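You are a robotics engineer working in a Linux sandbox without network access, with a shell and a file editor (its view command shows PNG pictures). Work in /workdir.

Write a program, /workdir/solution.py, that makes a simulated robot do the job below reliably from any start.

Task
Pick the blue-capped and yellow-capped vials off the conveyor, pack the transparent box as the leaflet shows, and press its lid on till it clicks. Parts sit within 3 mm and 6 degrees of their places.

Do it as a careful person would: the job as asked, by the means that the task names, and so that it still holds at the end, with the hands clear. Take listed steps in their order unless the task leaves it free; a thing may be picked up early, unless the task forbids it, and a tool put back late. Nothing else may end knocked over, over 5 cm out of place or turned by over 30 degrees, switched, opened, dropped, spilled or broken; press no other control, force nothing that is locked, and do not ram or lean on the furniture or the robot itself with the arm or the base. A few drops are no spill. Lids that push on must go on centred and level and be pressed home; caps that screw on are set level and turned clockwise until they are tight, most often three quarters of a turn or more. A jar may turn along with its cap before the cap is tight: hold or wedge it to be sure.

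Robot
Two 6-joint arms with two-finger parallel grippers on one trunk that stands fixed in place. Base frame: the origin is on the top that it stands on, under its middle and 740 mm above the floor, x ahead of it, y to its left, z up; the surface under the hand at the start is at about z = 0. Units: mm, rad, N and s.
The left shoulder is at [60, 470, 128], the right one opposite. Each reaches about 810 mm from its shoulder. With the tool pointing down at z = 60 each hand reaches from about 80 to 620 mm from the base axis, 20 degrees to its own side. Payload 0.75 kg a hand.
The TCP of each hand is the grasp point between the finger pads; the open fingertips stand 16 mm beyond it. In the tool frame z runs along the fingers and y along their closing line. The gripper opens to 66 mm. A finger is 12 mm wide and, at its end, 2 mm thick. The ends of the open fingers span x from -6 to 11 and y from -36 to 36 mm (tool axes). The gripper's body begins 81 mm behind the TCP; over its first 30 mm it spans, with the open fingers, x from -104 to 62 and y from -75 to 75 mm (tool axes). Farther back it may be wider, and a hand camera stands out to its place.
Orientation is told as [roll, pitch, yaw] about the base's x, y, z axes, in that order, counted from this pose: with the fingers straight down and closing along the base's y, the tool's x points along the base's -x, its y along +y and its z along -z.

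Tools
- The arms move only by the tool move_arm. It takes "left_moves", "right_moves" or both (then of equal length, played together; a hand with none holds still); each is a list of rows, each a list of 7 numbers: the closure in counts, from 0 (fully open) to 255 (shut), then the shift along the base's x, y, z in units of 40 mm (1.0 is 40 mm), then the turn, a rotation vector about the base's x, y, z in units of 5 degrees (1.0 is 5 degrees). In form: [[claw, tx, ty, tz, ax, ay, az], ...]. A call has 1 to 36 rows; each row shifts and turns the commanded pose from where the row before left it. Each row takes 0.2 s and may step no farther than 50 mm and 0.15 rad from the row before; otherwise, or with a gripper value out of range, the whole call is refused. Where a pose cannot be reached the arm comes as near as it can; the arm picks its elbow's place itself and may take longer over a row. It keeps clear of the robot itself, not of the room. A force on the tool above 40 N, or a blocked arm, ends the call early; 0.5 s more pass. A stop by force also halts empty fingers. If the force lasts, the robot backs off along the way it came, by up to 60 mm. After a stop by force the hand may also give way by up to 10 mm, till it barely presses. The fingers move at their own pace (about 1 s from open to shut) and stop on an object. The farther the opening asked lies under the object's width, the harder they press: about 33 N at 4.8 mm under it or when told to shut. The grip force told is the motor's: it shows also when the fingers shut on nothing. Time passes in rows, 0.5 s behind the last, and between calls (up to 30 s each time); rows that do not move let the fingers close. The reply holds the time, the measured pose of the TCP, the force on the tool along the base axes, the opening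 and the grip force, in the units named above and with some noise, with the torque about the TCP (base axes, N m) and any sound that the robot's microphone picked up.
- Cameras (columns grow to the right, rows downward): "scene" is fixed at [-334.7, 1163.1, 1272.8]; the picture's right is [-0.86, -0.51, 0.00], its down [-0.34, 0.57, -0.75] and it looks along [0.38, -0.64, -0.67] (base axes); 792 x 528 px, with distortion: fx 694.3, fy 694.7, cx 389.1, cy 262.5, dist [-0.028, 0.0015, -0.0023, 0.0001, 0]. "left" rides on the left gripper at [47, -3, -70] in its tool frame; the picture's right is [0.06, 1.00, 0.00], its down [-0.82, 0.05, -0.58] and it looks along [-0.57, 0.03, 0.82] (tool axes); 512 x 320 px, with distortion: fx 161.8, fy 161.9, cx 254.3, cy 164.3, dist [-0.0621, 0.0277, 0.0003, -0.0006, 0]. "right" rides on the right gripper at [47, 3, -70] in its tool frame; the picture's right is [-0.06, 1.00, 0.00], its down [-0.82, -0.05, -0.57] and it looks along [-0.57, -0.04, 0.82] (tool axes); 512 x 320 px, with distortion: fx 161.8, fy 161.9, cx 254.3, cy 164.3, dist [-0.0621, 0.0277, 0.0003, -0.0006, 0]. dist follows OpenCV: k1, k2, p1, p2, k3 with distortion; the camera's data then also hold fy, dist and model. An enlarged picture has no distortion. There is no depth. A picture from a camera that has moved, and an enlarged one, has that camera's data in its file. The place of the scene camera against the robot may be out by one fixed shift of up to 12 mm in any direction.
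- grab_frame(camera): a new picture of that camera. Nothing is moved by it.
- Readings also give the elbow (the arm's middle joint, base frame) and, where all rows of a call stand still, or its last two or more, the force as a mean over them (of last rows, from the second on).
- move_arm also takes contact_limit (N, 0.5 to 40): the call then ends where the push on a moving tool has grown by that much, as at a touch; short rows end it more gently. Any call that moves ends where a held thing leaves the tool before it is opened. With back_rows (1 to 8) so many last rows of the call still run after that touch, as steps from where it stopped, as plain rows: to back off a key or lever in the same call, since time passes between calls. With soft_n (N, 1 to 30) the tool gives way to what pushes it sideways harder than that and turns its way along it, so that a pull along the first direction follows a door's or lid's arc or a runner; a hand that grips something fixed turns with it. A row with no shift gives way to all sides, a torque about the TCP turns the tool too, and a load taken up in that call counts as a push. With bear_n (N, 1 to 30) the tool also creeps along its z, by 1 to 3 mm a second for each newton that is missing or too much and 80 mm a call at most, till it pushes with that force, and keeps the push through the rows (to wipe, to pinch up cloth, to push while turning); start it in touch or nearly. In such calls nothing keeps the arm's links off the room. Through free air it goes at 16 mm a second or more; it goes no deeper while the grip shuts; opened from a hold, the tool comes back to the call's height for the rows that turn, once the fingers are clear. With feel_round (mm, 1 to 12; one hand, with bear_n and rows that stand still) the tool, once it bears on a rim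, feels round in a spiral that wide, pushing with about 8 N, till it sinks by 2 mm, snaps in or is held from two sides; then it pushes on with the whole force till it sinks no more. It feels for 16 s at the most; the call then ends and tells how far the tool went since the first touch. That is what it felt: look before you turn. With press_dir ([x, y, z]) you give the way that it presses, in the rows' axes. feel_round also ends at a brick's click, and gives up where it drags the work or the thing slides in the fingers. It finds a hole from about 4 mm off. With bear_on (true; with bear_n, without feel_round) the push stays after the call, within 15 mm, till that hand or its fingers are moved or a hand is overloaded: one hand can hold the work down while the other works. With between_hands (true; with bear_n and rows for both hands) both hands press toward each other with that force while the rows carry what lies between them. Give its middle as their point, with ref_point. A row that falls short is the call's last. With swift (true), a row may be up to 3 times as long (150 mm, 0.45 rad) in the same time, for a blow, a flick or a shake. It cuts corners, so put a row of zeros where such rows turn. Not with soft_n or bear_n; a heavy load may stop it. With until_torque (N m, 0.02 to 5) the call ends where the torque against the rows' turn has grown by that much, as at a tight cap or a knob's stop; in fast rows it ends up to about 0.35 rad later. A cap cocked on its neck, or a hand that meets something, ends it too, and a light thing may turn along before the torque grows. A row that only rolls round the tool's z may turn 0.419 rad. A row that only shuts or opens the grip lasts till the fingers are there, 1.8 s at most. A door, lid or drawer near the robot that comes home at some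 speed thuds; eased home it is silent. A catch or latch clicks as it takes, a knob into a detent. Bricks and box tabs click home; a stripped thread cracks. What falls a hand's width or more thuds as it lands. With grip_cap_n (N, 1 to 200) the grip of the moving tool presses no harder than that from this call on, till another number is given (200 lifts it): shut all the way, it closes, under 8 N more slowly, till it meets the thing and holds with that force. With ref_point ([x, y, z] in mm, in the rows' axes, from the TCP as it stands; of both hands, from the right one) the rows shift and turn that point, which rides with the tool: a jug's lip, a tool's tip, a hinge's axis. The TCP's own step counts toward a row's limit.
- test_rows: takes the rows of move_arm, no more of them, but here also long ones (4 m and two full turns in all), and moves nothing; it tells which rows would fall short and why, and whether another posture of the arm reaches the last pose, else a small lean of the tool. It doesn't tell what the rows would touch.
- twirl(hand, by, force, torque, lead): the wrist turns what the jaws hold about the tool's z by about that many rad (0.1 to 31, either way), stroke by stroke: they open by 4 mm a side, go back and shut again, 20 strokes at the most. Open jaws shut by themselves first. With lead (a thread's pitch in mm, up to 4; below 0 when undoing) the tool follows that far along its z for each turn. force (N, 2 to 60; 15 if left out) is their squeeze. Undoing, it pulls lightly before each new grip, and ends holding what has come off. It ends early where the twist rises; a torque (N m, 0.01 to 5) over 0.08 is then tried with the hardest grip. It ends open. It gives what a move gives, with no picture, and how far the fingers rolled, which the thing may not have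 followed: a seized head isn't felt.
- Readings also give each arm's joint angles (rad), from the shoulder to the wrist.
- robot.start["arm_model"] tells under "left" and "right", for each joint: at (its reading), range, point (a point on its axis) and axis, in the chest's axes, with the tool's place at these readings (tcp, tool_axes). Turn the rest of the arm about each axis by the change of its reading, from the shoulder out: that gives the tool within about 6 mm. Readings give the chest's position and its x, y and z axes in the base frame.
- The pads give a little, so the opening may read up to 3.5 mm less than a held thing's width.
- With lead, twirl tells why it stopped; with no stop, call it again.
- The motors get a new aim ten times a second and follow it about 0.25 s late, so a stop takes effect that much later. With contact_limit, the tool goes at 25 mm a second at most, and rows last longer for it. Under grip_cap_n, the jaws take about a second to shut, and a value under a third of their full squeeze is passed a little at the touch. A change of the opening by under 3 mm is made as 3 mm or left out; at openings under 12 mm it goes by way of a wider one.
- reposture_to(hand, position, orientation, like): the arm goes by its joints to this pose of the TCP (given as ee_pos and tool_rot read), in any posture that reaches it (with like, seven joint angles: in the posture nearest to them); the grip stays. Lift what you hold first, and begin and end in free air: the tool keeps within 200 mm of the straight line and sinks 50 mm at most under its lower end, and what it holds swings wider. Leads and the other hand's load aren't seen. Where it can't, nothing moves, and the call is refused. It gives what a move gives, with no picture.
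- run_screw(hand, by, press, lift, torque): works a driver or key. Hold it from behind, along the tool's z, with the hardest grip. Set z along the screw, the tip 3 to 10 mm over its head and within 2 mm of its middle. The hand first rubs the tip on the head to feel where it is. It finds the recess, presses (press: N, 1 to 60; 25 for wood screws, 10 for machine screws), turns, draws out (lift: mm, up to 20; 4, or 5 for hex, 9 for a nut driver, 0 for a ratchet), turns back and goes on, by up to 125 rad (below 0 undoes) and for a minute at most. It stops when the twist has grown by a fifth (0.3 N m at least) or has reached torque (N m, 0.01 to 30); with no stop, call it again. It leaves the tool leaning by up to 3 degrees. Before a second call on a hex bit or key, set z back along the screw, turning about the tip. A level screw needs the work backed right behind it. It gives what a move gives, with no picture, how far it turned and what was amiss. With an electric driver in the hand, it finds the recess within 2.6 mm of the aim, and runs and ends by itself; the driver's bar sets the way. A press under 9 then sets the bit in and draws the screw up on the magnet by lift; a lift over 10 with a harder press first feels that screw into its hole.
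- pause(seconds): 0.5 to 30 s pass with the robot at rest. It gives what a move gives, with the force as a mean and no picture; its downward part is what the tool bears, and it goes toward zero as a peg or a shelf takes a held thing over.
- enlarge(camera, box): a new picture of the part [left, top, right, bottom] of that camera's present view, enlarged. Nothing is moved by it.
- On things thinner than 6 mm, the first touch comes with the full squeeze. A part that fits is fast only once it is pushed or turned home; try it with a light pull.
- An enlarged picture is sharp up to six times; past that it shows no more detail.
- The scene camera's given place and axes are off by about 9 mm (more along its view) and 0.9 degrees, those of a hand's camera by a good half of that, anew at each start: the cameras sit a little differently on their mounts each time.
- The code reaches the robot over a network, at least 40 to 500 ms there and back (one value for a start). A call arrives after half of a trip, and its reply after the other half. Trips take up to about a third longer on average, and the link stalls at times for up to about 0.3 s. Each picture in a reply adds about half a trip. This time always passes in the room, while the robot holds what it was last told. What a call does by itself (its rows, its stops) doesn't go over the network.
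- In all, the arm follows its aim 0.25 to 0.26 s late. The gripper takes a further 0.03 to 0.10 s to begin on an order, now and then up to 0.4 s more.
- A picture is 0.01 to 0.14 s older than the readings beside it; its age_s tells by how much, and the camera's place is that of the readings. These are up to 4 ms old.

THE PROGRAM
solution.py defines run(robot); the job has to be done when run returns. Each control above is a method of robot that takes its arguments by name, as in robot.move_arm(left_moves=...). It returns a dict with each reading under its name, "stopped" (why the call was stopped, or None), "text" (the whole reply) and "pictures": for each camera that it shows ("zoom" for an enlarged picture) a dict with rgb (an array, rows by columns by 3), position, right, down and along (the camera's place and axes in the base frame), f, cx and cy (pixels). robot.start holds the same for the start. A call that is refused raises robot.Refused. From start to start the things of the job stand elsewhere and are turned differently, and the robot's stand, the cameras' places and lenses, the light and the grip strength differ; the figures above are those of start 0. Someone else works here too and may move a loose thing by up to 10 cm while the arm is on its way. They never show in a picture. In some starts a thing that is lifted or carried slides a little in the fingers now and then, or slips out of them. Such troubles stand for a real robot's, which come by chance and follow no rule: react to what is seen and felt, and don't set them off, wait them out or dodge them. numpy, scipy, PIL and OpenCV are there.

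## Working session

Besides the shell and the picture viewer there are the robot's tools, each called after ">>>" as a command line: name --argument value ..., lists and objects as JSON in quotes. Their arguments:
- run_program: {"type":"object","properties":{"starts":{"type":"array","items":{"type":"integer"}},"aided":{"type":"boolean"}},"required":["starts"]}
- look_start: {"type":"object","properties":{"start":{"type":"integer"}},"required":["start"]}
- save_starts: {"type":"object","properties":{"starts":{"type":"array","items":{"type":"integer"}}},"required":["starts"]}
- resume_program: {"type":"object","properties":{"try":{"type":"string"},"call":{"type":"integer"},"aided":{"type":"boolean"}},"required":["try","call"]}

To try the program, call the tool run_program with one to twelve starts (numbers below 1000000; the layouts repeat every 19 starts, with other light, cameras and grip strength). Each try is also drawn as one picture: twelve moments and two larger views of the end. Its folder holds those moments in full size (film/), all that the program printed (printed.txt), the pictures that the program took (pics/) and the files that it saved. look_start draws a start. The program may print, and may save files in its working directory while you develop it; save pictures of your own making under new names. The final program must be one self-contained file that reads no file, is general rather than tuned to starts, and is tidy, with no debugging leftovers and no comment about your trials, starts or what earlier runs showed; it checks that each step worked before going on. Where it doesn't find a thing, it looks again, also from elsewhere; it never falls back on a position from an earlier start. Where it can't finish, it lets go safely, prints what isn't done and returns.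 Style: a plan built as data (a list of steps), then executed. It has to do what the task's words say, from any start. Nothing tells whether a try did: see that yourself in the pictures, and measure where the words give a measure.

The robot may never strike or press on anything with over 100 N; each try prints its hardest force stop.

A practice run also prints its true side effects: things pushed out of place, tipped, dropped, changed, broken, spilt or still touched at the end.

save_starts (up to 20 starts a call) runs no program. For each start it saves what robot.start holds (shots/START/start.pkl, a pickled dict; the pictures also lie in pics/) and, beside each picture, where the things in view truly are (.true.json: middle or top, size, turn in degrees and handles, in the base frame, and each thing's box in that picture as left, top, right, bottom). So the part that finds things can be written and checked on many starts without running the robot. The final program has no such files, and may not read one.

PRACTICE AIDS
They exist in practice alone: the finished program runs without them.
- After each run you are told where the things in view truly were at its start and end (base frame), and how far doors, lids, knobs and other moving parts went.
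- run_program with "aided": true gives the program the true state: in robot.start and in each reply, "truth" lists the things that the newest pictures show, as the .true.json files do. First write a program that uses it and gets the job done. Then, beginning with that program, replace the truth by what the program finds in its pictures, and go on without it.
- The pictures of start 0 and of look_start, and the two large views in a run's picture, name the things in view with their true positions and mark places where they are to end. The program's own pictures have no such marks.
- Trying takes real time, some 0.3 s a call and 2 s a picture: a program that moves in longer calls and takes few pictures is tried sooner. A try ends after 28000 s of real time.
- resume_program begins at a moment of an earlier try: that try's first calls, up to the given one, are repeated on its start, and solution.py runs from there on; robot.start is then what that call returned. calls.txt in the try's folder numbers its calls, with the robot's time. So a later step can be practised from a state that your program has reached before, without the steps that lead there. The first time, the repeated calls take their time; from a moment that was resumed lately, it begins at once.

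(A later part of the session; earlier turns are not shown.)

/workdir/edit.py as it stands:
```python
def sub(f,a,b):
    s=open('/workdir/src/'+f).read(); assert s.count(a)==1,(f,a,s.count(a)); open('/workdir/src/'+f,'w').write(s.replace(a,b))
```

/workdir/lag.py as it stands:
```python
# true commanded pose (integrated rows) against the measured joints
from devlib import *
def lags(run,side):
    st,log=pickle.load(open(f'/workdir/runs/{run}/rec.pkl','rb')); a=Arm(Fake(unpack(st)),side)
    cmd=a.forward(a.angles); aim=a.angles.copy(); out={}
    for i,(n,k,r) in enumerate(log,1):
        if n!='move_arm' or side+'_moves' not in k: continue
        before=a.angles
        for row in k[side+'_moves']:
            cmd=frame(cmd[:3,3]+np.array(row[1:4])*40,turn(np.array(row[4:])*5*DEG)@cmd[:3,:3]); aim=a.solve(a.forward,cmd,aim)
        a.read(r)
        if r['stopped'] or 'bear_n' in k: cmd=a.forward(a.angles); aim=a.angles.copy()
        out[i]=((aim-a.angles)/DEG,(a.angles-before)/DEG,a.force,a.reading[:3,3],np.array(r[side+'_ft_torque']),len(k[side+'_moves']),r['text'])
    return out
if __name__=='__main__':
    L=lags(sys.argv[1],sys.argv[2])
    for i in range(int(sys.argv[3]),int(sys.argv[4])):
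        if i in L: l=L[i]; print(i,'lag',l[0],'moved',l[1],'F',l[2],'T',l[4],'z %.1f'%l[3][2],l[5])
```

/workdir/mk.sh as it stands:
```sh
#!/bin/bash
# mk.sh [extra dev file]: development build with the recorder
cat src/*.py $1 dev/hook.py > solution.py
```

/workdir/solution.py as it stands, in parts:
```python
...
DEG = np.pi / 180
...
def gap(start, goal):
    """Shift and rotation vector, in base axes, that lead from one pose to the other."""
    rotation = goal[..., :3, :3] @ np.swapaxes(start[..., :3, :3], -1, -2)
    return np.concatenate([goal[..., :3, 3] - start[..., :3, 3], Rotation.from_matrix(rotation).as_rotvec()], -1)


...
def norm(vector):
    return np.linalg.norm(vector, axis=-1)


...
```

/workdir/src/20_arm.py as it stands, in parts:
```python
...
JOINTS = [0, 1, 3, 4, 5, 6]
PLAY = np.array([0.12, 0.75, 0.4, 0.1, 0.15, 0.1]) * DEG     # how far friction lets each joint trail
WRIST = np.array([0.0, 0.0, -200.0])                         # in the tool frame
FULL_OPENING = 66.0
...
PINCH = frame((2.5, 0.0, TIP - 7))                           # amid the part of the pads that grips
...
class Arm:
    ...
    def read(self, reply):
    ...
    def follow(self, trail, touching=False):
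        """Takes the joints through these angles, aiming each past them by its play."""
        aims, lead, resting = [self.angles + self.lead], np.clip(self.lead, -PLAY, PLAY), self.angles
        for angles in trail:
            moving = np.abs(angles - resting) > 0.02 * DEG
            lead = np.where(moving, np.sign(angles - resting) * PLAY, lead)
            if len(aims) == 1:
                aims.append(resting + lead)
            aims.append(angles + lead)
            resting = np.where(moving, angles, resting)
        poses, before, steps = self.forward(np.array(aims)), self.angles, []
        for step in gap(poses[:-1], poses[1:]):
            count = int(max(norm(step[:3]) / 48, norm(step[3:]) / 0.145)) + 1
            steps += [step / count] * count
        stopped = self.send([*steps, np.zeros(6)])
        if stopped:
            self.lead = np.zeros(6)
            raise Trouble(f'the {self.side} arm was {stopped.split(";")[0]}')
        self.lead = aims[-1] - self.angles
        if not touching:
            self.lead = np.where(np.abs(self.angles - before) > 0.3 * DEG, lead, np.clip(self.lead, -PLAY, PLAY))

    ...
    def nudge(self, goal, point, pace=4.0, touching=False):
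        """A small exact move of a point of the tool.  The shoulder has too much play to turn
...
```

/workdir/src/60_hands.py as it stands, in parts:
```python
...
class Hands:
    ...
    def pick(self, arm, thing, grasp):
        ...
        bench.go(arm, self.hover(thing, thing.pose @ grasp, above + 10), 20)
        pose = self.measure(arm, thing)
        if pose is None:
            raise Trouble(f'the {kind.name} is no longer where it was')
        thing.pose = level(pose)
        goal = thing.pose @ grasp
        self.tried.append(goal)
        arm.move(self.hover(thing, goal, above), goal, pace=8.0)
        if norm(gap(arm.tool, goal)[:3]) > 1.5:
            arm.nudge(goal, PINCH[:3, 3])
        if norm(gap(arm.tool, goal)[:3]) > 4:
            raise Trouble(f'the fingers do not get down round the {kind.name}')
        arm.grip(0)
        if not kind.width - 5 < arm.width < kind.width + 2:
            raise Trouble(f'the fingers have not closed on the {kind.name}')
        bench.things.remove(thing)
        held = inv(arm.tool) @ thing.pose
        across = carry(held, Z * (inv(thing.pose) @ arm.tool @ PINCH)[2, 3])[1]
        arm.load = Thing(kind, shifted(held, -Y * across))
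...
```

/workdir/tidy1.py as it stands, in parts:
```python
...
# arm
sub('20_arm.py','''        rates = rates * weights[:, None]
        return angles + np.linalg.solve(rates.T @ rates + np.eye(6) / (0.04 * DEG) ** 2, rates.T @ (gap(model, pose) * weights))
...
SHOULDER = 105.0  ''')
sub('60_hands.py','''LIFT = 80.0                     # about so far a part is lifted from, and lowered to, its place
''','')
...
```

```bash
cd /workdir && cat src/50_bench.py src/00_head.py
```

```text
# ---------------------------------------------------------------- the bench: what is where, and the calibration

Sighting = namedtuple('Sighting', 'arm angles levers mark seen weight')
SIGHT_NOISE = np.diag(np.repeat([0.15, 0.06 * DEG], 3) ** 2)
LONGEST_REACH = 592.0                                              # shoulder to wrist
SPARE = 14.0                                                       # of it, kept in hand when planning
CLEAR = 15.0                                                       # room that is kept on the way
LIFT = 80.0                                                        # about so far a part is lifted from its place
SHOULDER = 105.0                                                   # radius of a shoulder's housing
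# The station's fixed parts, from the middle of the box.  The conveyor's frame, rails, brackets and motor
# (x, y, half sizes, top); the front of the leaflet's stand with its ledge (z and x), its half breadth; the back wall.
CONVEYOR = 155.0
FIXTURES = [(CONVEYOR, 0, 35, 472, BELT), (CONVEYOR, 0, 28, 472, 64),
            *((CONVEYOR, y, 38, 9, 66) for y in (-420, -140, 140, 420)), (CONVEYOR + 100, 452, 65, 22, 55)]
STAND_FRONT = (30, 56, 66, 96, 396), (297, 272, 272, 302, 452)
STAND_BREADTH, WALL = 238.0, 445.0
NEAREST_STATION = flat(175, 0, 0)                                  # to keep clear of till the box has been seen
# The gripper's rail, camera, bracket and wrist: tool x, half sizes, the spacing of points, and their tool z.
BODY = [(0, 22.5, 75, 15, [-70]), (0, 30, 75, 30, [-96]), (51, 11, 11, 22, [-68, -90]),
        (-80, 25, 25, 25, [-94, -132]), (0, 33, 33, 33, [-140, -220])]


def hand_points(opening):
    """Points on the surface of the gripper, in the tool frame."""
    z = np.array([16, 10, 4, -2, -9, -17, -26, -36, -48, -62.0])
    low, high, thick = finger_span(z)
    fingers = [np.stack([x, side * (opening / 2 + y), z], -1)
               for x in (low, (low + high) / 2, high) for y in (0 * z, thick) for side in (-1, 1)]
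    body = [patch(length, breadth, step) + [x, 0, z] for x, length, breadth, step, heights in BODY for z in heights]
    return np.vstack(fingers + body)


def clearance(points, blocks):
    """The distance from each point to the nearest block, where that is small."""
    least = np.full(points.shape[:-1], 60.0)
    for pose, length, breadth, radius, top in blocks:
        close = points[..., 2] < top + 60
        near = points[close]
        beyond = np.abs((near[:, :2] - pose[:2, 3]) @ pose[:2, :2]) - (length, breadth)
        side = norm(np.maximum(beyond, 0)) + np.minimum(beyond.max(-1), 0) - radius
        over = near[:, 2] - top
        distance = np.where((side > 0) & (over > 0), np.hypot(side, over), np.maximum(side, over))
        least[close] = np.minimum(least[close], distance)
    return least


def strain(arm, poses, spare=0.0):
    """For each tool pose, how awkward it is for the arm; infinite where it is out of reach, or within spare of that."""
    wrist = carry(poses, WRIST[None])[..., 0, :] - arm.shoulder
    bearing = np.arctan2(wrist[..., 1], wrist[..., 0])
    stretch = np.minimum(norm(wrist), 600)
    slope = np.arctan2(wrist[..., 2], norm(wrist[..., :2])) - np.arccos(stretch / 606)
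    forearm = spokes(bearing) * np.cos(slope)[..., None] + Z * np.sin(slope)[..., None]
    x, y, z = np.einsum('...i,...ij->j...', forearm, poses[..., :3, :3])
    bend = np.arccos(np.clip(z, -1, 1))
    twisted = np.maximum(np.abs(np.arctan2(y, -x)), np.abs(wrap(tool_yaw(poses) - bearing)))
    slack = spare / 3 * DEG
    reached = ((stretch < LONGEST_REACH - spare) & (norm(wrist[..., :2]) > 120 + spare) & (twisted < 166 * DEG - slack)
               & (bend > 10 * DEG + slack) & (bend < 121 * DEG - slack) & (np.abs(bearing) < 125 * DEG))
    awkward = (twisted / (90 * DEG)) ** 2 + (np.maximum(stretch - LONGEST_REACH + 60, 0) / 25) ** 2
    return np.where(reached, awkward, np.inf)


def lifting_strain(arm, poses, spare=SPARE):
    return strain(arm, poses, spare) + strain(arm, shifted(poses, Z * LIFT), spare)


class Calibration:
    """Sightings of marks, which are things of known shape that lie level, and the arms' errors that explain them."""

    def __init__(self, arms):
        self.arms, self.sightings = arms, []

    def learn(self, view, mark, found):
        """Adds a fit of a mark; returns by how much, at worst, this arm's sightings then disagree."""
        found = fit(view, mark.kind.outline, mark.kind.turned_like(found.pose, mark.pose), (20, 6), [2])
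        weight = np.linalg.cholesky(np.linalg.inv(found.covariance + SIGHT_NOISE)).T
        self.sightings.append(Sighting(view.arm, view.angles, view.arm.levers(view.angles), mark,
                                       inv(view.pose) @ found.pose, weight))
        self.adjust()
        return max(norm(s.mark.place - (s.arm.tool_at(s.angles) @ s.arm.lens() @ s.seen)[:3, 3])
                   for s in self.sightings if s.mark is mark and s.arm is view.arm)

    def forget(self, arm):
        self.sightings = [sighting for sighting in self.sightings if sighting.arm is not arm]
        arm.errors, arm.calibrated = np.zeros(len(SPREAD)), False

    def adjust(self):
        marks = list(dict.fromkeys(sighting.mark for sighting in self.sightings))
        count, groups = len(SPREAD), []
        for index, arm in enumerate(self.arms):
            own = [(s.angles, s.levers, marks.index(s.mark), inv(s.seen), s.weight)
                   for s in self.sightings if s.arm is arm]
            if own:
                groups.append((arm, slice(index * count, (index + 1) * count), *map(np.array, zip(*own))))

        def places(unknowns):
            return np.array([flat(x, y, mark.pose[2, 3], yaw / 100)
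                             for mark, (x, y, yaw) in zip(marks, unknowns[2 * count:].reshape(-1, 3))])

        def misses(unknowns):
            result, poses = [unknowns[:2 * count] / 2], places(unknowns)
            for arm, part, angles, levers, which, unseen, weight in groups:
                errors = unknowns[part] * SPREAD
                miss = untwist(inv(arm.tool_at(angles, errors, levers) @ arm.lens(errors)) @ poses[which] @ unseen)
                result.append(np.einsum('nij,nj->ni', weight, miss).ravel() / 2)
            return np.concatenate(result)

        start = np.concatenate([arm.errors / SPREAD for arm in self.arms]
                               + [[*mark.place[:2], heading(mark.pose) * 100] for mark in marks])
        solution = least_squares(lambda change: misses(start + change), 0 * start, method='lm', max_nfev=8 * len(start))
        best = start + solution.x
        for arm, part, *_ in groups:
            arm.errors = best[part] * SPREAD
        for mark, pose in zip(marks, places(best)):
            mark.pose = pose


class Bench:
    """Both arms, all that has been seen, and the ways between it."""

    def __init__(self, robot):
        self.robot = robot
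        self.arms = Arm(robot, 'left'), Arm(robot, 'right')
        self.calibration = Calibration(self.arms)
        self.things = []
        self.box = None
        self.parked = set()

    def nearest(self, point, arms=None):
        return min(arms or self.arms, key=lambda arm: norm(arm.shoulder - point))

    def look(self, arm, at=None, zoom=1.0):
        """A picture from the arm's camera, enlarged round a point if one is given."""
        if at is None or zoom < 1.2:
            return View(self.robot.grab_frame(camera=arm.side)['pictures'][arm.side], arm)
        size = np.array(arm.wide.rgb.shape[1::-1])
        middle = arm.wide.pixels(carry(inv(arm.tool @ arm.lens()), at))
        corner = np.round(np.clip(middle - size / zoom / 2, 0, size - size / zoom))
        box = [int(value) for value in (*corner, *(corner + size / zoom))]
        return View(self.robot.enlarge(camera=arm.side, box=box)['pictures']['zoom'], arm)

    def make_out(self, view, kind, middle, reach, floor, plausible):
        """The plausible poses of such things in the newest picture; small ones that are in doubt are enlarged."""
        fits = kind.locate(view, middle, reach, floor)
        for guess in filter(plausible, kind.spot(view, middle, reach, floor) if isinstance(kind, Round) else []):
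            if all(norm(found.pose[:2, 3] - guess[:2, 3]) > 15 for found in fits):
                found = kind.refine(self.look(view.arm, carry(guess, Z * kind.height * 0.7), 3.0), guess)
                fits += [found] if kind.trusts(found) else []
        return [found.pose for found in fits if plausible(found.pose)]

    @property
    def station(self):
        """The frame of the box's fixture, with x towards the conveyor."""
        return flat(*self.box.place, wrap(heading(self.box.pose) + 90 * DEG, np.pi)) if self.box else NEAREST_STATION

    def obstacles(self, but=None):
        blocks = [Block(np.eye(4), 2000, 2000, 0, 0), Block(np.eye(4), 0, 0, 55, 900)]
        blocks += [Block(frame(arm.shoulder), 0, 0, SHOULDER, 200) for arm in self.arms]
        if self.box:
            blocks += [Block(self.station @ flat(x, y, 0), *size, 0, top) for x, y, *size, top in FIXTURES]
        return blocks + [block for thing in self.things if thing is not but for block in thing.kind.blocks(thing.pose)]

    def skyline(self):
        """The obstacles, and whatever may stand unseen on the table or the conveyor."""
        vials = BELT + Vial.height
        if not self.box:
            return self.obstacles() + [Block(np.eye(4), 2000, 2000, 0, vials + 15)]
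        return self.obstacles() + [Block(np.eye(4), 2000, 2000, 0, Vial.height),
                                   Block(self.station @ flat(CONVEYOR, 0, 0), 26, 472, 0, vials)]

    def free(self, points, blocks):
        """The distance from each point to anything, where that is small."""
        x, y, z = np.moveaxis(carry(inv(self.station), points), -1, 0)
        stand = np.interp(z, *STAND_FRONT) - x
        if self.box:
            stand = np.minimum(np.maximum(stand, np.abs(y) - STAND_BREADTH), WALL - x)
        return np.minimum(clearance(points, blocks), stand)

    def room(self, poses, points, blocks):
        """For each tool pose, the least distance from these points of the tool to anything."""
        return self.free(carry(poses, points), blocks).min(-1)

    @staticmethod
    def bulk(arm):
        """Points on the hand and on what it holds, in the tool frame."""
        points = hand_points(max(arm.width, FULL_OPENING * (1 - arm.claw / 255)))
        return points if arm.load is None else np.vstack([points, carry(arm.load.pose, arm.load.kind.hull)])

    def lifted(self, arm, pose, least=0.0):
        """The lowest pose straight above this one from which the hand is free to go."""
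        poses = np.array([shifted(pose, Z * lift) for lift in least + np.arange(0, 200, 6)])
        room = self.room(poses, self.bulk(arm), self.skyline())
        return poses[np.argmax(np.minimum(room, CLEAR + 4))]

    def rise(self, arm):
        clear = self.lifted(arm, arm.tool)
        if clear[2, 3] > arm.tool[2, 3] + 1:
            arm.pull_up(clear[2, 3] - arm.tool[2, 3] + 3)

    def go(self, arm, goal, descent=0.0):
        """Takes the tool up, across and down to a pose, with the other arm out of the way."""
        for other in self.arms:
            if other is not arm and other not in self.parked:
                self.park(other)
        self.parked.discard(arm)
        self.travel(arm, goal, descent)

    def travel(self, arm, goal, descent=0.0):
        self.rise(arm)
        start, end, points, blocks = arm.tool, self.lifted(arm, goal, descent), self.bulk(arm), self.skyline()
        ways = [[shifted(start, Z * up), shifted(end, Z * down)] for up, down in ((0, 0), (30, 0), (0, 30), (50, 50))]
        for x, y in ((240, 200), (200, 330), (280, 120), (280, 330)):
            for z in (20, 70):
                spot = (x, arm.sign * y, max(start[2, 3], end[2, 3]) + z)
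                for axes in (end[:3, :3], start[:3, :3], attitude(arm.bearing(spot), 10 * DEG)):
                    ways.append([start, frame(spot, axes), end])
        best, most, pace = None, 5.0, 36.0 if arm.load is None else 28.0
        for way in ways:
            stops = [start] + [pose for pose in way if norm(gap(start, pose)) > 1e-3]
            legs = [arm.route(first, second, 20.0) for first, second in zip(stops, stops[1:])]
            rooms = self.room(np.concatenate([[start], *legs]), points, blocks)
            if rooms.min() > most and arm.trail(stops[1:], pace) is not None:
                best, most = stops[1:], rooms.min()
                if most > min(CLEAR if arm.calibrated else 2 * CLEAR, rooms[0], rooms[-1]) - 3:
                    break
        if best is None:
            raise Trouble(f'the {arm.side} arm has no clear way')
        if best:
            arm.move(*best, pace=pace)
        if end[2, 3] > goal[2, 3] + 0.5 or (best and best[-1][2, 3] > goal[2, 3] + 0.5):
            arm.move(goal, pace=10.0)

    def park(self, arm):
        spot = arm.shoulder * [1, 1, 0] + [210, -arm.sign * 20, 270]
        self.travel(arm, frame(spot, attitude(arm.bearing(spot))))
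        self.parked.add(arm)

    def outlooks(self, arm, point, distances, yaws, leans, rolls=(0,)):
        """The safe tool poses that have a point in clear view, and their strain; angles in degrees."""
        attitudes = [attitude(yaw * DEG, lean * DEG, roll * DEG) for yaw in yaws for lean in leans for roll in rolls]
        sights = [arm.lens()[:3, 3] + distance * CLEAR_VIEW for distance in distances]
        poses = np.array([frame(point - axes @ sight, axes) for axes in attitudes for sight in sights])
        spare, room = (2 * SPARE, CLEAR + 10) if arm.calibrated else (3 * SPARE, 3 * CLEAR)
        poses = poses[np.isfinite(strain(arm, poses, spare))]
        poses = poses[self.room(poses, hand_points(FULL_OPENING), self.skyline()) > room]
        return poses, strain(arm, poses)

    def face(self, arm, point, distance, yaw=None):
        """Takes the camera above a point, as near this distance and yaw as it can get; False if it cannot."""
        for farther in (1, 1.25, 1.6):
            poses, cost = self.outlooks(arm, point, [distance * farther], range(-180, 180, 15), range(-10, 61, 10))
            if len(poses):
                cost = cost + (np.arccos(-poses[:, 2, 2]) / (25 * DEG)) ** 2
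                if yaw is not None:
                    cost = cost + (wrap(tool_yaw(poses) - yaw) / (20 * DEG)) ** 2
                arm.set_opening(FULL_OPENING)
                self.go(arm, poses[np.argmin(cost)])
                return True
        return False

    def survey(self, arm, point, distance, yaw=None, zoom=1.0):
        """A picture of a point that shows as much detail as one from this distance would."""
        if not self.face(arm, point, distance, yaw):
            raise Trouble(f'the {arm.side} arm cannot look there')
        return self.look(arm, point, zoom * norm(carry(arm.tool, arm.lens()[:3, 3]) - point) / distance)

    def calibrate(self, arm, mark, count=9):
        """Looks at the insert from postures that differ as much as they can."""
        self.calibration.forget(arm)
        middle = mark.place + Z * INSERT.slab
        poses, _ = self.outlooks(arm, middle, (220, 280, 380), range(-180, 180, 30), (-15, 0, 15, 30, 40), (-20, 0, 20))
        if len(poses) < count:
            raise Trouble(f'the {arm.side} arm cannot look at the insert from enough sides')
        wrists = carry(poses, WRIST[None])[:, 0] - arm.shoulder
        twisted = wrap(tool_yaw(poses) - np.arctan2(wrists[:, 1], wrists[:, 0]))
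        traits = np.c_[wrists / 120, poses[:, :2, 2] / 0.4, twisted / 0.8]
        chosen = [int(np.argmin(norm(traits - traits.mean(0))))]
        while len(chosen) < count:
            chosen.append(int(np.argmax(norm(traits[:, None] - traits[chosen]).min(1))))
        arm.set_opening(FULL_OPENING)
        seen = 0
        for index in [chosen[0]] + sorted(chosen[1:], key=lambda index: twisted[index]):
            self.go(arm, poses[index])
            view = self.look(arm, middle, norm(carry(arm.tool, arm.lens()[:3, 3]) - middle) / 220)
            for found in INSERT.locate(view, mark.place, 40, mark.place[2])[:1]:
                if self.calibration.learn(view, mark, found) > 4:
                    raise Trouble('the insert has moved during the calibration')
                seen += 1
        if seen < 6:
            raise Trouble('too few good views of the insert')
        arm.calibrated = True
"""Packs the sample vial box: insert, yellow vials, blue vials, desiccant, lid.

The arms' readings are off by several degrees, so each arm first calibrates itself on the
white insert and goes on refining that with every later look.  Each part is measured just
before it is gripped, again in the fingers over its place, and once more after release.
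Lengths are in mm and angles in rad; poses are 4 x 4 matrices in the base frame.
"""
from collections import namedtuple
from dataclasses import dataclass

import cv2
import numpy as np
from scipy.ndimage import map_coordinates
from scipy.optimize import least_squares, linear_sum_assignment
from scipy.spatial.transform import Rotation

DEG = np.pi / 180
X, Y, Z = np.eye(3)


class Trouble(Exception):
    """A step did not work out."""
```

```bash
cd /workdir && for r in 032 039; do python st.py $r | grep -E '^ *[0-9]+ [lr] [li] ' | cut -c1-330; done
```

```text
  30 l i c0.4 L0 | (x0.0 y0.0 h28.5 s0 r-0.3 0.99) w29.9 0.7 1.0 0.3 1.1 <1.0@49> 1.7 0.6 0.6 <0.5@0>
 431 r l c2.5 L25 | 1.2 (x0.8 y0.1 h22.2 s-25 r-0.0 0.89) w13.3 1.7 1.5[z+3] 0.8 1.2 1.7 <1.5@2> <1.5@2> snap
  30 l i c0.9 L10 | (x-0.5 y-0.2 h30.6 s-10 r-0.0 0.97) w28.8 1.1[z-3] 1.4 0.9 0.5 0.8[z+5] <0.9@54> 2.6[z+7] 1.4[z+5] 1.3[z+5] 1.4[z+5] 0.8[z+5] 0.1[z+5] <0.4@5>
 421 r l c2.1 L10 | 1.0 (x0.5 y0.1 h21.4 s-10 r-0.0 0.95) w13.2 1.0 1.1 1.2 0.2 0.7 <0.6@1> <0.6@1> snap
  30 l i c0.3 L0 | 0.5 (x0.6 y-0.3 h28.5 s0 r0.1 0.97) w29.2 0.9 0.6 1.4 <1.4@48> 2.8 1.8 1.8 1.9 1.6 1.5 <1.1@0>
 419 r l c4.4 L25 | (x-0.5 y0.0 h23.1 s-25 r-0.1 0.84) w13.4 1.2 0.5 1.1[z+5] <NO 1.1@6> 0.2[z+8] 2.3[z-4] 1.5 0.3 0.2[z+3] <0.2@4> 0.3[z+3] 0.8[z+3] 0.7 <0.5@2> snap
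  30 l i c0.6 L0 | 0.5 (x-0.3 y0.0 h27.7 s0 r-0.0 0.99) w28.8 0.8[z-3] 1.0 2.1 1.4 0.5[z+4] <0.7@53> 1.9[z+7] 1.4[z+3] 1.7[z+3] 1.8[z+3] 1.4[z+3] 1.4[z+3] <1.5@4>
 415 r l c2.9 L15 | (x-0.1 y0.1 h22.9 s-15 r-0.0 0.93) w13.2 1.1 0.5 1.2[z+3] <1.1@4> 0.3 <0.2@2> snap
  30 l i c0.5 L5 | (x-1.8 y-0.3 h29.8 s-5 r-0.2 0.98) w28.8 1.5 1.0 0.8 0.9 1.7[z+5] <1.7@55> 2.2[z+14] 2.0[z+10] 1.4[z+10] 1.8[z+10] 0.8[z+10] 1.7[z+11] <NO 1.7@11> (x-2.2 y-0.4 h29.7 s-2 r-0.6 1.00) 1.0 0.6 0.8 <1.4@48> 3.0 1.2 1.1 1.1 1.1 0.9 <1.1@-0>
 437 r l c2.2 L10 | 0.3 (x-0.2 y0.2 h20.5 s-10 r-0.1 0.94) w13.4 1.1[z+4] 2.2 0.8 0.3 0.9 <0.6@2> <0.7@1> snap
  30 l i c0.8 L5 | (x-0.4 y-0.1 h28.6 s-5 r-0.2 0.99) w30.0 0.6 1.3 0.4 0.9[z+3] <0.9@52> 1.9[z+12] 0.6[z+10] 1.0[z+10] 1.7[z+11] 1.8[z+11] 1.2[z+10] <NO 1.2@11> 1.4 0.9 1.5 1.5 2.1 <2.4@47> 3.0[z+4] 2.1 2.0 1.8 1.6 1.3 <1.5@1>
 470 r l c1.2 L15 | (x1.3 y0.1 h21.8 s-15 r-0.0 0.96) w13.2 1.0 1.1 0.2 0.4 <0.5@2> <0.5@2> snap
  30 l i c0.5 L5 | (x-0.4 y0.1 h28.8 s-5 r-0.0 0.96) w28.9 1.1 1.0[z+3] 2.0 0.7 0.6 (x-0.4 y0.1 h28.5 s-8 r0.6 0.85) <NO 1.1@49> 1.6 0.6 0.8[z+8] <NO 0.8@57> 0.1 0.9 1.0 0.3 0.6 <0.4@52> 1.4[z+6] 0.9 0.5 <0.7@2>
 431 r l c2.2 L10 | (x-0.9 y0.1 h22.8 s-10 r0.2 0.98) w13.3 0.6 0.7 0.5 <0.5@1> <0.5@2> snap
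  30 l i c0.5 L5 | (x-1.4 y-0.1 h30.0 s-5 r-0.3 0.99) w28.9 0.5 1.5 0.8 0.9[z+4] 0.9[z+6] <0.9@55> 2.0[z+7] 0.5[z+5] 0.4[z+5] 0.3[z+4] 0.8[z+4] 1.0[z+4] <0.9@5>
 416 r l c2.2 L10 | (x-0.3 y0.5 h22.0 s-10 r0.1 0.90) w13.3 0.6 0.8 1.7 2.2 0.5 <0.5@2> <0.5@2> snap
  30 l i c1.0 L0 | (x-2.7 y-0.2 h28.4 s0 r-0.2 0.98) w28.1 0.7 0.5 0.5 <0.7@49> 2.5 0.3 <0.1@0>
 421 r l c5.4 L35 | (x-0.0 y0.4 h24.4 s-35 r-0.0 0.93) w13.2 1.2 0.8 1.1[z+5] 2.1[z+6] 0.7[z+4] <NO 0.7@5> 1.7[z+7] 0.5[z+5] 1.6[z+6] <NO 1.6@7> 2.4 1.2[z+12] 1.3 0.8 1.5[z+5] <NO 1.5@6> 1.1[z+8] 0.4[z+8] 0.9[z+6] <NO 0.9@7> 1.2[z+9] 0.5[z+4] 1.1[z+4] <NO 1.1@5> 0.9[z+10] 0.7[z+4] 0.4 1.0 <1.2@3> 1.1 1.1 1.2[z+3] 1.3 1.3 1.2 <1.
  30 l i c0.6 L0 | 0.7 (x-2.0 y-0.0 h26.9 s0 r0.0 1.00) w28.1 1.1[z+3] 0.8 0.4 0.2[z+4] <0.3@53> 2.6[z+8] 2.0[z+3] 2.1[z+4] 0.8[z+4] 0.3[z+5] 1.2[z+3] <1.4@3>
 415 r l c2.9 L15 | 0.2 (x0.2 y0.1 h21.1 s-15 r-0.1 0.88) w13.3 1.3 0.6 0.6[z+7] <NO 0.6@8> 0.9 0.8 1.1 0.8 1.6 <1.5@3> 1.4 <1.3@1> snap
  30 l i c1.0 L0 | (x-1.2 y-0.1 h28.0 s0 r0.0 0.97) w28.9 1.5 1.0 0.9 2.8[z+7] 1.1[z+3] <1.9@52> 2.0[z+7] 2.8 2.9 2.9 3.0 3.2 <2.6@1>
 425 r l c2.5 L20 | 0.6 (x0.3 y0.1 h21.9 s-20 r0.3 0.96) w13.5 0.5 2.0[z+6] 2.1 0.4 0.9 <0.7@1> <0.6@1> snap
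  30 l i c0.8 L10 | (x-1.0 y-0.0 h30.3 s-10 r0.1 0.96) w28.9 1.7 0.5 1.1[z+5] <1.1@53> 1.7[z+8] 1.9[z+4] 1.6[z+4] 1.2[z+4] 1.4[z+4] 1.5[z+4] <1.4@5>
 419 r l c2.1 L10 | (x-0.8 y0.1 h22.1 s-10 r-0.4 0.98) w13.2 0.1 1.2 0.8 1.1 0.3 <0.3@2> <0.2@2> snap
  30 l i c0.4 L0 | 0.1 (x-0.3 y-0.1 h28.2 s-0 r-0.0 0.98) w30.1 1.7 0.7 1.9 (x-0.4 y-0.1 h28.0 s-4 r-0.1 0.99) <NO 2.0@49> 1.4[z+4] 1.8 0.5[z+4] 1.5 <1.0@50> 3.2 1.2 0.9 0.6 0.6 <0.3@0>
 473 r l c2.5 L25 | 1.3 (x2.1 y0.5 h21.5 s-25 r0.4 0.89) w13.3 1.3 1.8 1.3[z+4] 2.9[z+8] 2.4[z+5] <NO 2.4@6> 3.0[z+6] 1.5[z+5] 0.7 1.2 <0.8@3> 0.9 1.0 <1.1@2> snap
  30 l i c0.8 L5 | (x0.5 y-0.3 h29.7 s-5 r-0.1 0.99) w30.0 1.0 1.1[z+3] 1.2 1.9 1.1 <0.7@49> 2.9[z+3] 1.8 1.7 1.4 1.2 0.7 <0.5@1>
 460 r l c1.2 L15 | 1.5 (x-0.2 y-0.1 h26.9 s-15 r0.0 0.90) w13.2 0.9 0.4 0.8 <1.0@3> 0.6 <0.5@2> snap
  30 l i c0.6 L0 | (x0.1 y-0.1 h29.9 s0 r0.1 0.99) w29.0 1.4[z+3] 1.5 0.7 1.1 <1.2@49> 2.1[z+4] 1.2 1.2 1.1 1.0 1.1 <1.3@2>
 430 r l c2.8 L15 | (x1.1 y0.2 h21.6 s-15 r-0.3 0.91) w13.3 2.1 1.6 1.1 0.8 0.8[z+6] <NO 0.8@7> 2.2 0.9 1.7 0.8 1.3 <1.2@3> 1.4 <1.7@1> snap
  30 l i c5.5 L30 | (x0.6 y-0.3 h30.2 s-30 r-0.2 0.96) w29.0 1.1[z-5] 0.3 1.9 <2.2@49> 2.3[z+18] 2.0[z+12] 2.2[z+11] 1.7[z+11] 1.5[z+10] 1.8[z+11] <NO 1.8@11> 1.3 2.2 0.6 0.8[z+3] <1.7@52> 4.0[z+27] 6.1[z+27] 7.7[z+27] 8.7[z+27] 9.2[z+27] 9.1[z+27] <NO 9.1@27> (x1.2 y-0.2 h28.6 s-18 r1.9 0.97)
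  85 l i c8.5 L30 | 0.6 (x-0.2 y-0.2 h30.7 s-30 r-0.6 0.95) w30.0 1.4[z-5] 0.3 0.7[z+3] <0.7@52> 2.2[z+17] 2.4[z+13] 2.0[z+10] 2.6[z+9] 2.1[z+10] 2.0[z+11] <NO 2.0@11> 1.6 0.0 1.6 (x-0.1 y-0.3 h30.8 s-26 r-0.6 0.98) <NO 1.5@51> 1.7[z+11] 1.3 1.1 1.0 1.2 <1.4@50> 2.9 1.8 1.7 1.5 1.4 1.3 <1.6@1>
 515 r l c1.5 L10 | (x0.2 y0.1 h21.9 s-10 r0.1 0.94) w13.2 0.9 0.7 2.2 <2.5@4> 2.3[z+3] 2.2[z+3] 2.2[z+3] 2.2[z+3] 2.2[z+3] 2.0[z+3] <2.5@3>
 558 r l c3.9 L15 | (x-0.5 y0.1 h22.5 s-15 r-0.0 0.94) w13.2 0.7 0.6 1.2 <1.0@2> <1.1@2> snap
  30 l i c0.9 L5 | 0.9 (x-0.9 y0.0 h29.0 s-5 r-0.1 0.99) w29.0 0.3 0.0 0.1[z+6] <0.4@55> 0.6[z+13] 0.0[z+8] 0.2[z+9] 0.5[z+9] 0.6[z+8] 0.8[z+9] <0.9@9>
 414 r l c2.8 L10 | (x0.3 y0.3 h21.3 s-10 r-0.3 0.94) w13.2 0.3 0.5 1.3 <0.8@2> <0.9@2> snap
  30 l i c0.8 L5 | (x-0.3 y-0.2 h29.3 s-5 r0.1 0.98) w29.9 1.4 1.0 0.6 0.6[z+5] <0.8@53> 2.6[z+9] 1.8[z+7] 1.4[z+7] 2.5[z+4] 1.9[z+5] 1.4[z+6] <1.3@7>
 431 r l c1.3 L15 | 1.7 (x0.7 y0.1 h22.9 s-16 r-0.0 0.89) w13.3 1.3 0.7 1.0 <1.1@2> <1.2@2> snap
  30 l i c0.9 L10 | (x-1.1 y0.1 h29.9 s-10 r-0.0 0.99) w29.2 1.6[z-7] 1.5[z+3] 1.0 0.8 0.9[z+4] <0.7@53> 2.1[z+6] 1.3[z+3] 0.2[z+3] 0.4[z+3] 0.6[z+3] 1.1[z+3] <0.6@3>
 422 r l c2.1 L10 | 0.5 (x0.3 y0.1 h21.3 s-10 r-0.1 0.96) w13.2 2.1 0.7 0.9 0.8 0.6 <0.6@1> <0.7@1> snap
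  30 l i c5.5 L30 | (x-4.3 y0.0 h32.5 s-29 r-0.2 0.89) w28.1 2.0[z-4] 0.3 0.3[z+6] <0.3@55> 1.9[z+15] 1.2[z+12] 1.0[z+11] 0.9[z+11] 1.9[z+9] 1.3[z+11] <NO 1.3@12> 1.4 0.8 0.3 0.7 <0.8@50> 2.4[z+5] 2.7 1.9 1.2 0.8 1.2 <1.3@0>
 441 r l c1.5 L10 | (x0.4 y0.1 h21.7 s-10 r0.3 0.96) w13.3 1.1 0.3 0.6 <0.3@1> <0.3@1> snap
  30 l i c1.7 L10 | 1.3 (x1.4 y-0.2 h30.7 s-10 r-0.4 0.99) w30.1 0.7 1.3 0.6 0.7[z+6] <1.2@54> 1.6[z+15] 1.0[z+13] 0.6[z+12] 1.1[z+11] 1.3[z+11] 1.1[z+11] <NO 1.1@12> 2.2[z-5] 1.3 0.8 1.4 0.4[z+5] <0.4@54> 1.8[z+14] 0.7[z+12] 1.7[z+11] 1.7[z+11] 1.8[z+11] 1.5[z+11] <NO 1.5@11> 0.5 2.2 3.5[z+3] 2.4[z-5] 0.3[z+3] <0.8@52> 2.2[z+9]
 466 r l c2.4 L10 | (x1.6 y0.1 h22.0 s-10 r-0.1 0.89) w13.3 2.3[z+3] 1.2 0.8 0.7 1.5 <1.4@1> <1.4@1> snap
  30 l i c0.5 L0 | (x-0.8 y-0.2 h29.1 s0 r-0.0 0.98) w30.0 1.7 0.4 0.9 <0.8@50> 2.9[z+4] 2.5 2.1 2.2 1.8 1.5 <1.5@1>
 417 r l c3.6 L25 | 2.3 (x0.3 y0.1 h23.3 s-25 r-0.2 0.74) w13.2 0.5 0.8 1.2[z+4] 0.8 0.3 <0.3@2> <0.3@2> snap
  30 l i c0.3 L0 | (x0.4 y-0.1 h27.7 s0 r0.2 0.99) w29.2 1.1 0.4 0.7 <0.9@49> 2.7 1.9 1.6 1.4 1.3 1.1 <0.9@1>
 428 r l c4.5 L25 |
 441 r l c4.9 L25 | (x0.7 y0.1 h21.8 s-25 r-0.1 0.98) w13.5 (x0.7 y0.1 h27.1 s-25 r0.0 0.92) 0.5 0.8 0.8[z+5] 1.1[z+5] 0.4 <0.5@2> <0.6@2> snap
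  31 l i c0.9 L0 | (x0.1 y-0.1 h27.8 s0 r-0.0 1.00) w29.0 1.2[z+3] 1.0 0.5 0.8 (x0.2 y-0.1 h27.9 s4 r-0.2 1.00) <NO 0.2@49> 2.1 0.7 1.3 0.5 1.5 <1.3@49> 2.5 1.3 0.9 0.8 0.7 0.4 <0.6@0>
 449 r l c5.3 L35 | 2.2 (x-1.4 y0.5 h23.3 s-34 r-0.3 0.78) w13.2 1.9 0.3 1.2[z+7] <NO 1.2@8> 1.4 1.8 3.0[z-5] 2.3[z+4] 1.3 <1.1@2> <1.1@2> snap
```

```bash
cd /workdir && python - <<'EOF'
from edit import sub
sub('20_arm.py', "PLAY = np.array([0.12, 0.75, 0.4, 0.1, 0.15, 0.1]) * DEG     # how far friction lets each joint trail\n",
"PLAY = np.array([0.12, 0.95, 0.4, 0.1, 0.15, 0.1]) * DEG     # how far friction lets each joint trail\n"
"URGE = PLAY * [1, 2.5, 1, 1, 1, 1]                           # how far at most a joint is urged on when in touch\n")
sub('20_arm.py', '''        """Takes the joints through these angles, aiming each past them by its play."""
        aims, lead, resting = [self.angles + self.lead], np.clip(self.lead, -PLAY, PLAY), self.angles
        for angles in trail:
            moving = np.abs(angles - resting) > 0.02 * DEG
            lead = np.where(moving, np.sign(angles - resting) * PLAY, lead)
''', '''        """Takes the joints through these angles, aiming each past them by its play.  In free air, what a move
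        falls short by is made up by the next one; in touch, only so far that the push stays light."""
        most = URGE if touching else PLAY
        aims, lead, resting = [self.angles + self.lead], np.clip(self.lead, -most, most), self.angles
        for angles in trail:
            moving, way = np.abs(angles - resting) > 0.02 * DEG, np.sign(angles - resting)
            lead = np.where(moving, way * np.maximum(way * lead, PLAY), lead)
''')
sub('60_hands.py', '''        if norm(gap(arm.tool, goal)[:3]) > 1.5:
            arm.nudge(goal, PINCH[:3, 3])
''', '''        for allowed in (1.5, 3):
            if norm(gap(arm.tool, goal)[:3]) > allowed:
                arm.nudge(goal, PINCH[:3, 3])
''')
EOF
./mk.sh && python -c "import ast;ast.parse(open('solution.py').read())" && awk 'length>120' src/*.py; python lag.py 039_start534 right 515 545 | cut -c1-220
```

```text
516 lag [ 0.85  0.44 -0.2  -0.97 -0.9   1.3 ] moved [  8.28  34.2   -8.06   6.88 -33.1  -39.65] F [-5.4 -7.7 -0.9] T [-0.12 -0.04  0.04] z 120.3 9
517 lag [ 0.82  0.63  0.54 -1.31 -1.2   1.6 ] moved [ 0.51  1.02  1.79 -0.28 -3.02  0.42] F [ 2.  -1.1  4.2] T [-0.17  0.14  0.02] z 104.8 4
519 lag [-0.1  -0.06  0.7  -0.21 -0.26  0.57] moved [-34.56 -43.05  32.24 -15.41  12.74  88.7 ] F [7.6 4.2 1.8] T [ 0.13 -0.18  0.04] z 150.3 20
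520 lag [-0.09  1.98  0.37 -0.19 -1.45  0.41] moved [ -2.27   7.54  12.75  -0.49 -20.04   1.28] F [-1.   1.6  5.2] T [-0.1   0.17 -0.02] z 65.4 11
522 lag [-0.11  2.43  0.09  0.04 -1.54  0.26] moved [ 0.66  5.37  3.97 -1.95 -9.87  3.04] F [-0.3 -0.8  5.1] T [-0.07  0.24 -0.02] z 33.7 8
523 lag [-0.11  2.43  0.05  0.04 -1.41  0.26] moved [-0.    0.01  0.04  0.   -0.13  0.  ] F [-0.9  0.6  9.8] T [-0.07  0.31 -0.06] z 33.5 3
524 lag [-0.11  2.42  0.05  0.04 -1.4   0.25] moved [-0.    0.01  0.   -0.   -0.01  0.  ] F [-1.9  0.6 11.2] T [-0.04  0.3  -0.07] z 33.4 3
525 lag [-0.43  1.76 -0.58  0.72 -0.98 -0.54] moved [ 8.69  5.66 -4.8  -2.89  5.84 40.18] F [-6.1 -5.1 -1. ] T [ 0.12 -0.15  0.07] z 34.1 11
526 lag [-0.57 -0.49  0.01  0.9  -0.77 -0.69] moved [  0.71 -12.98 -15.69   2.98  28.13  -6.49] F [ 2.6 -0.3 -7.3] T [ 0.09 -0.19  0.06] z 151.2 11
528 lag [-0.57  0.63 -0.22  0.64 -0.26 -0.71] moved [  0.09  -1.37 -16.51   0.66  17.76  -3.31] F [-3.3 -3.  -7.2] T [ 0.16 -0.16  0.04] z 241.5 9
529 lag [ 0.75  0.55 -0.58 -1.07 -0.58  0.8 ] moved [  26.19   37.42  -16.01   17.9   -27.83 -123.02] F [-4.9 -9.2 -2.6] T [ 0.15 -0.16 -0.03] z 133.3 24
530 lag [ 0.74  0.23  0.47 -1.31 -1.04  1.07] moved [ 0.68  0.96  2.4  -0.93 -4.75  0.52] F [1.1 1.  4.1] T [-0.13  0.17  0.04] z 115.6 4
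532 lag [ 0.42  0.43  0.43 -0.93 -1.16  0.55] moved [ 0.04  0.31  1.79 -0.01 -2.32 -0.02] F [-0.4  0.   2.9] T [-0.2   0.12 -0.01] z 105.1 5
534 lag [ 0.42  0.54  0.34 -0.88 -1.2   0.88] moved [-0.11  0.5   0.54  0.26 -1.01 -0.9 ] F [-1.2  0.3  3.2] T [-0.23  0.11  0.  ] z 99.2 4
535 lag [ 0.65  0.56  0.76 -1.46 -1.3   1.56] moved [-0.22  0.94  0.63  0.74 -1.9  -0.38] F [-0.1 -0.4  6. ] T [0.08 0.04 0.1 ] z 90.4 5
537 lag [ 0.76  0.82  0.39 -1.46 -0.51  1.35] moved [ 0.22  0.03  0.01 -0.49 -0.02  0.6 ] F [ 1.7  0.3 11.7] T [0.01 0.34 0.03] z 90.0 3
538 lag [ 0.71  0.82  0.4  -1.33 -0.53  1.22] moved [ 0.06  0.01 -0.01 -0.12  0.02  0.12] F [-0.2 -1.6  5.7] T [ 0.49 -0.05  0.01] z 90.0 3
539 lag [ 0.67  0.8   0.43 -1.26 -0.56  1.16] moved [ 0.03  0.02 -0.04 -0.07  0.04  0.07] F [ 0.4 -2.2  5.3] T [ 0.51 -0.03  0.03] z 90.0 3
540 lag [ 0.67  0.8   0.43 -1.25 -0.56  1.16] moved [0. 0. 0. 0. 0. 0.] F [1.8 1.4 7.1] T [0.34 0.04 0.02] z 90.0 3
541 lag [ 0.66  0.81  0.43 -1.26 -0.56  1.15] moved [ 0.01 -0.    0.01  0.    0.    0.  ] F [-2.1 -1.2  3.8] T [ 0.46 -0.1  -0.07] z 90.0 3
542 lag [ 0.67  0.8   0.44 -1.25 -0.63  1.13] moved [-0.01  0.01 -0.01 -0.01  0.06  0.02] F [-1.1 -1.5  4.2] T [ 0.5  -0.14 -0.05] z 90.0 3
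544 lag [0. 0. 0. 0. 0. 0.] moved [ 0.02 -0.03  0.08 -0.01 -0.18  0.08] F [-1.8 -2.4  8.2] T [ 0.18 -0.04 -0.05] z 90.0 15
```

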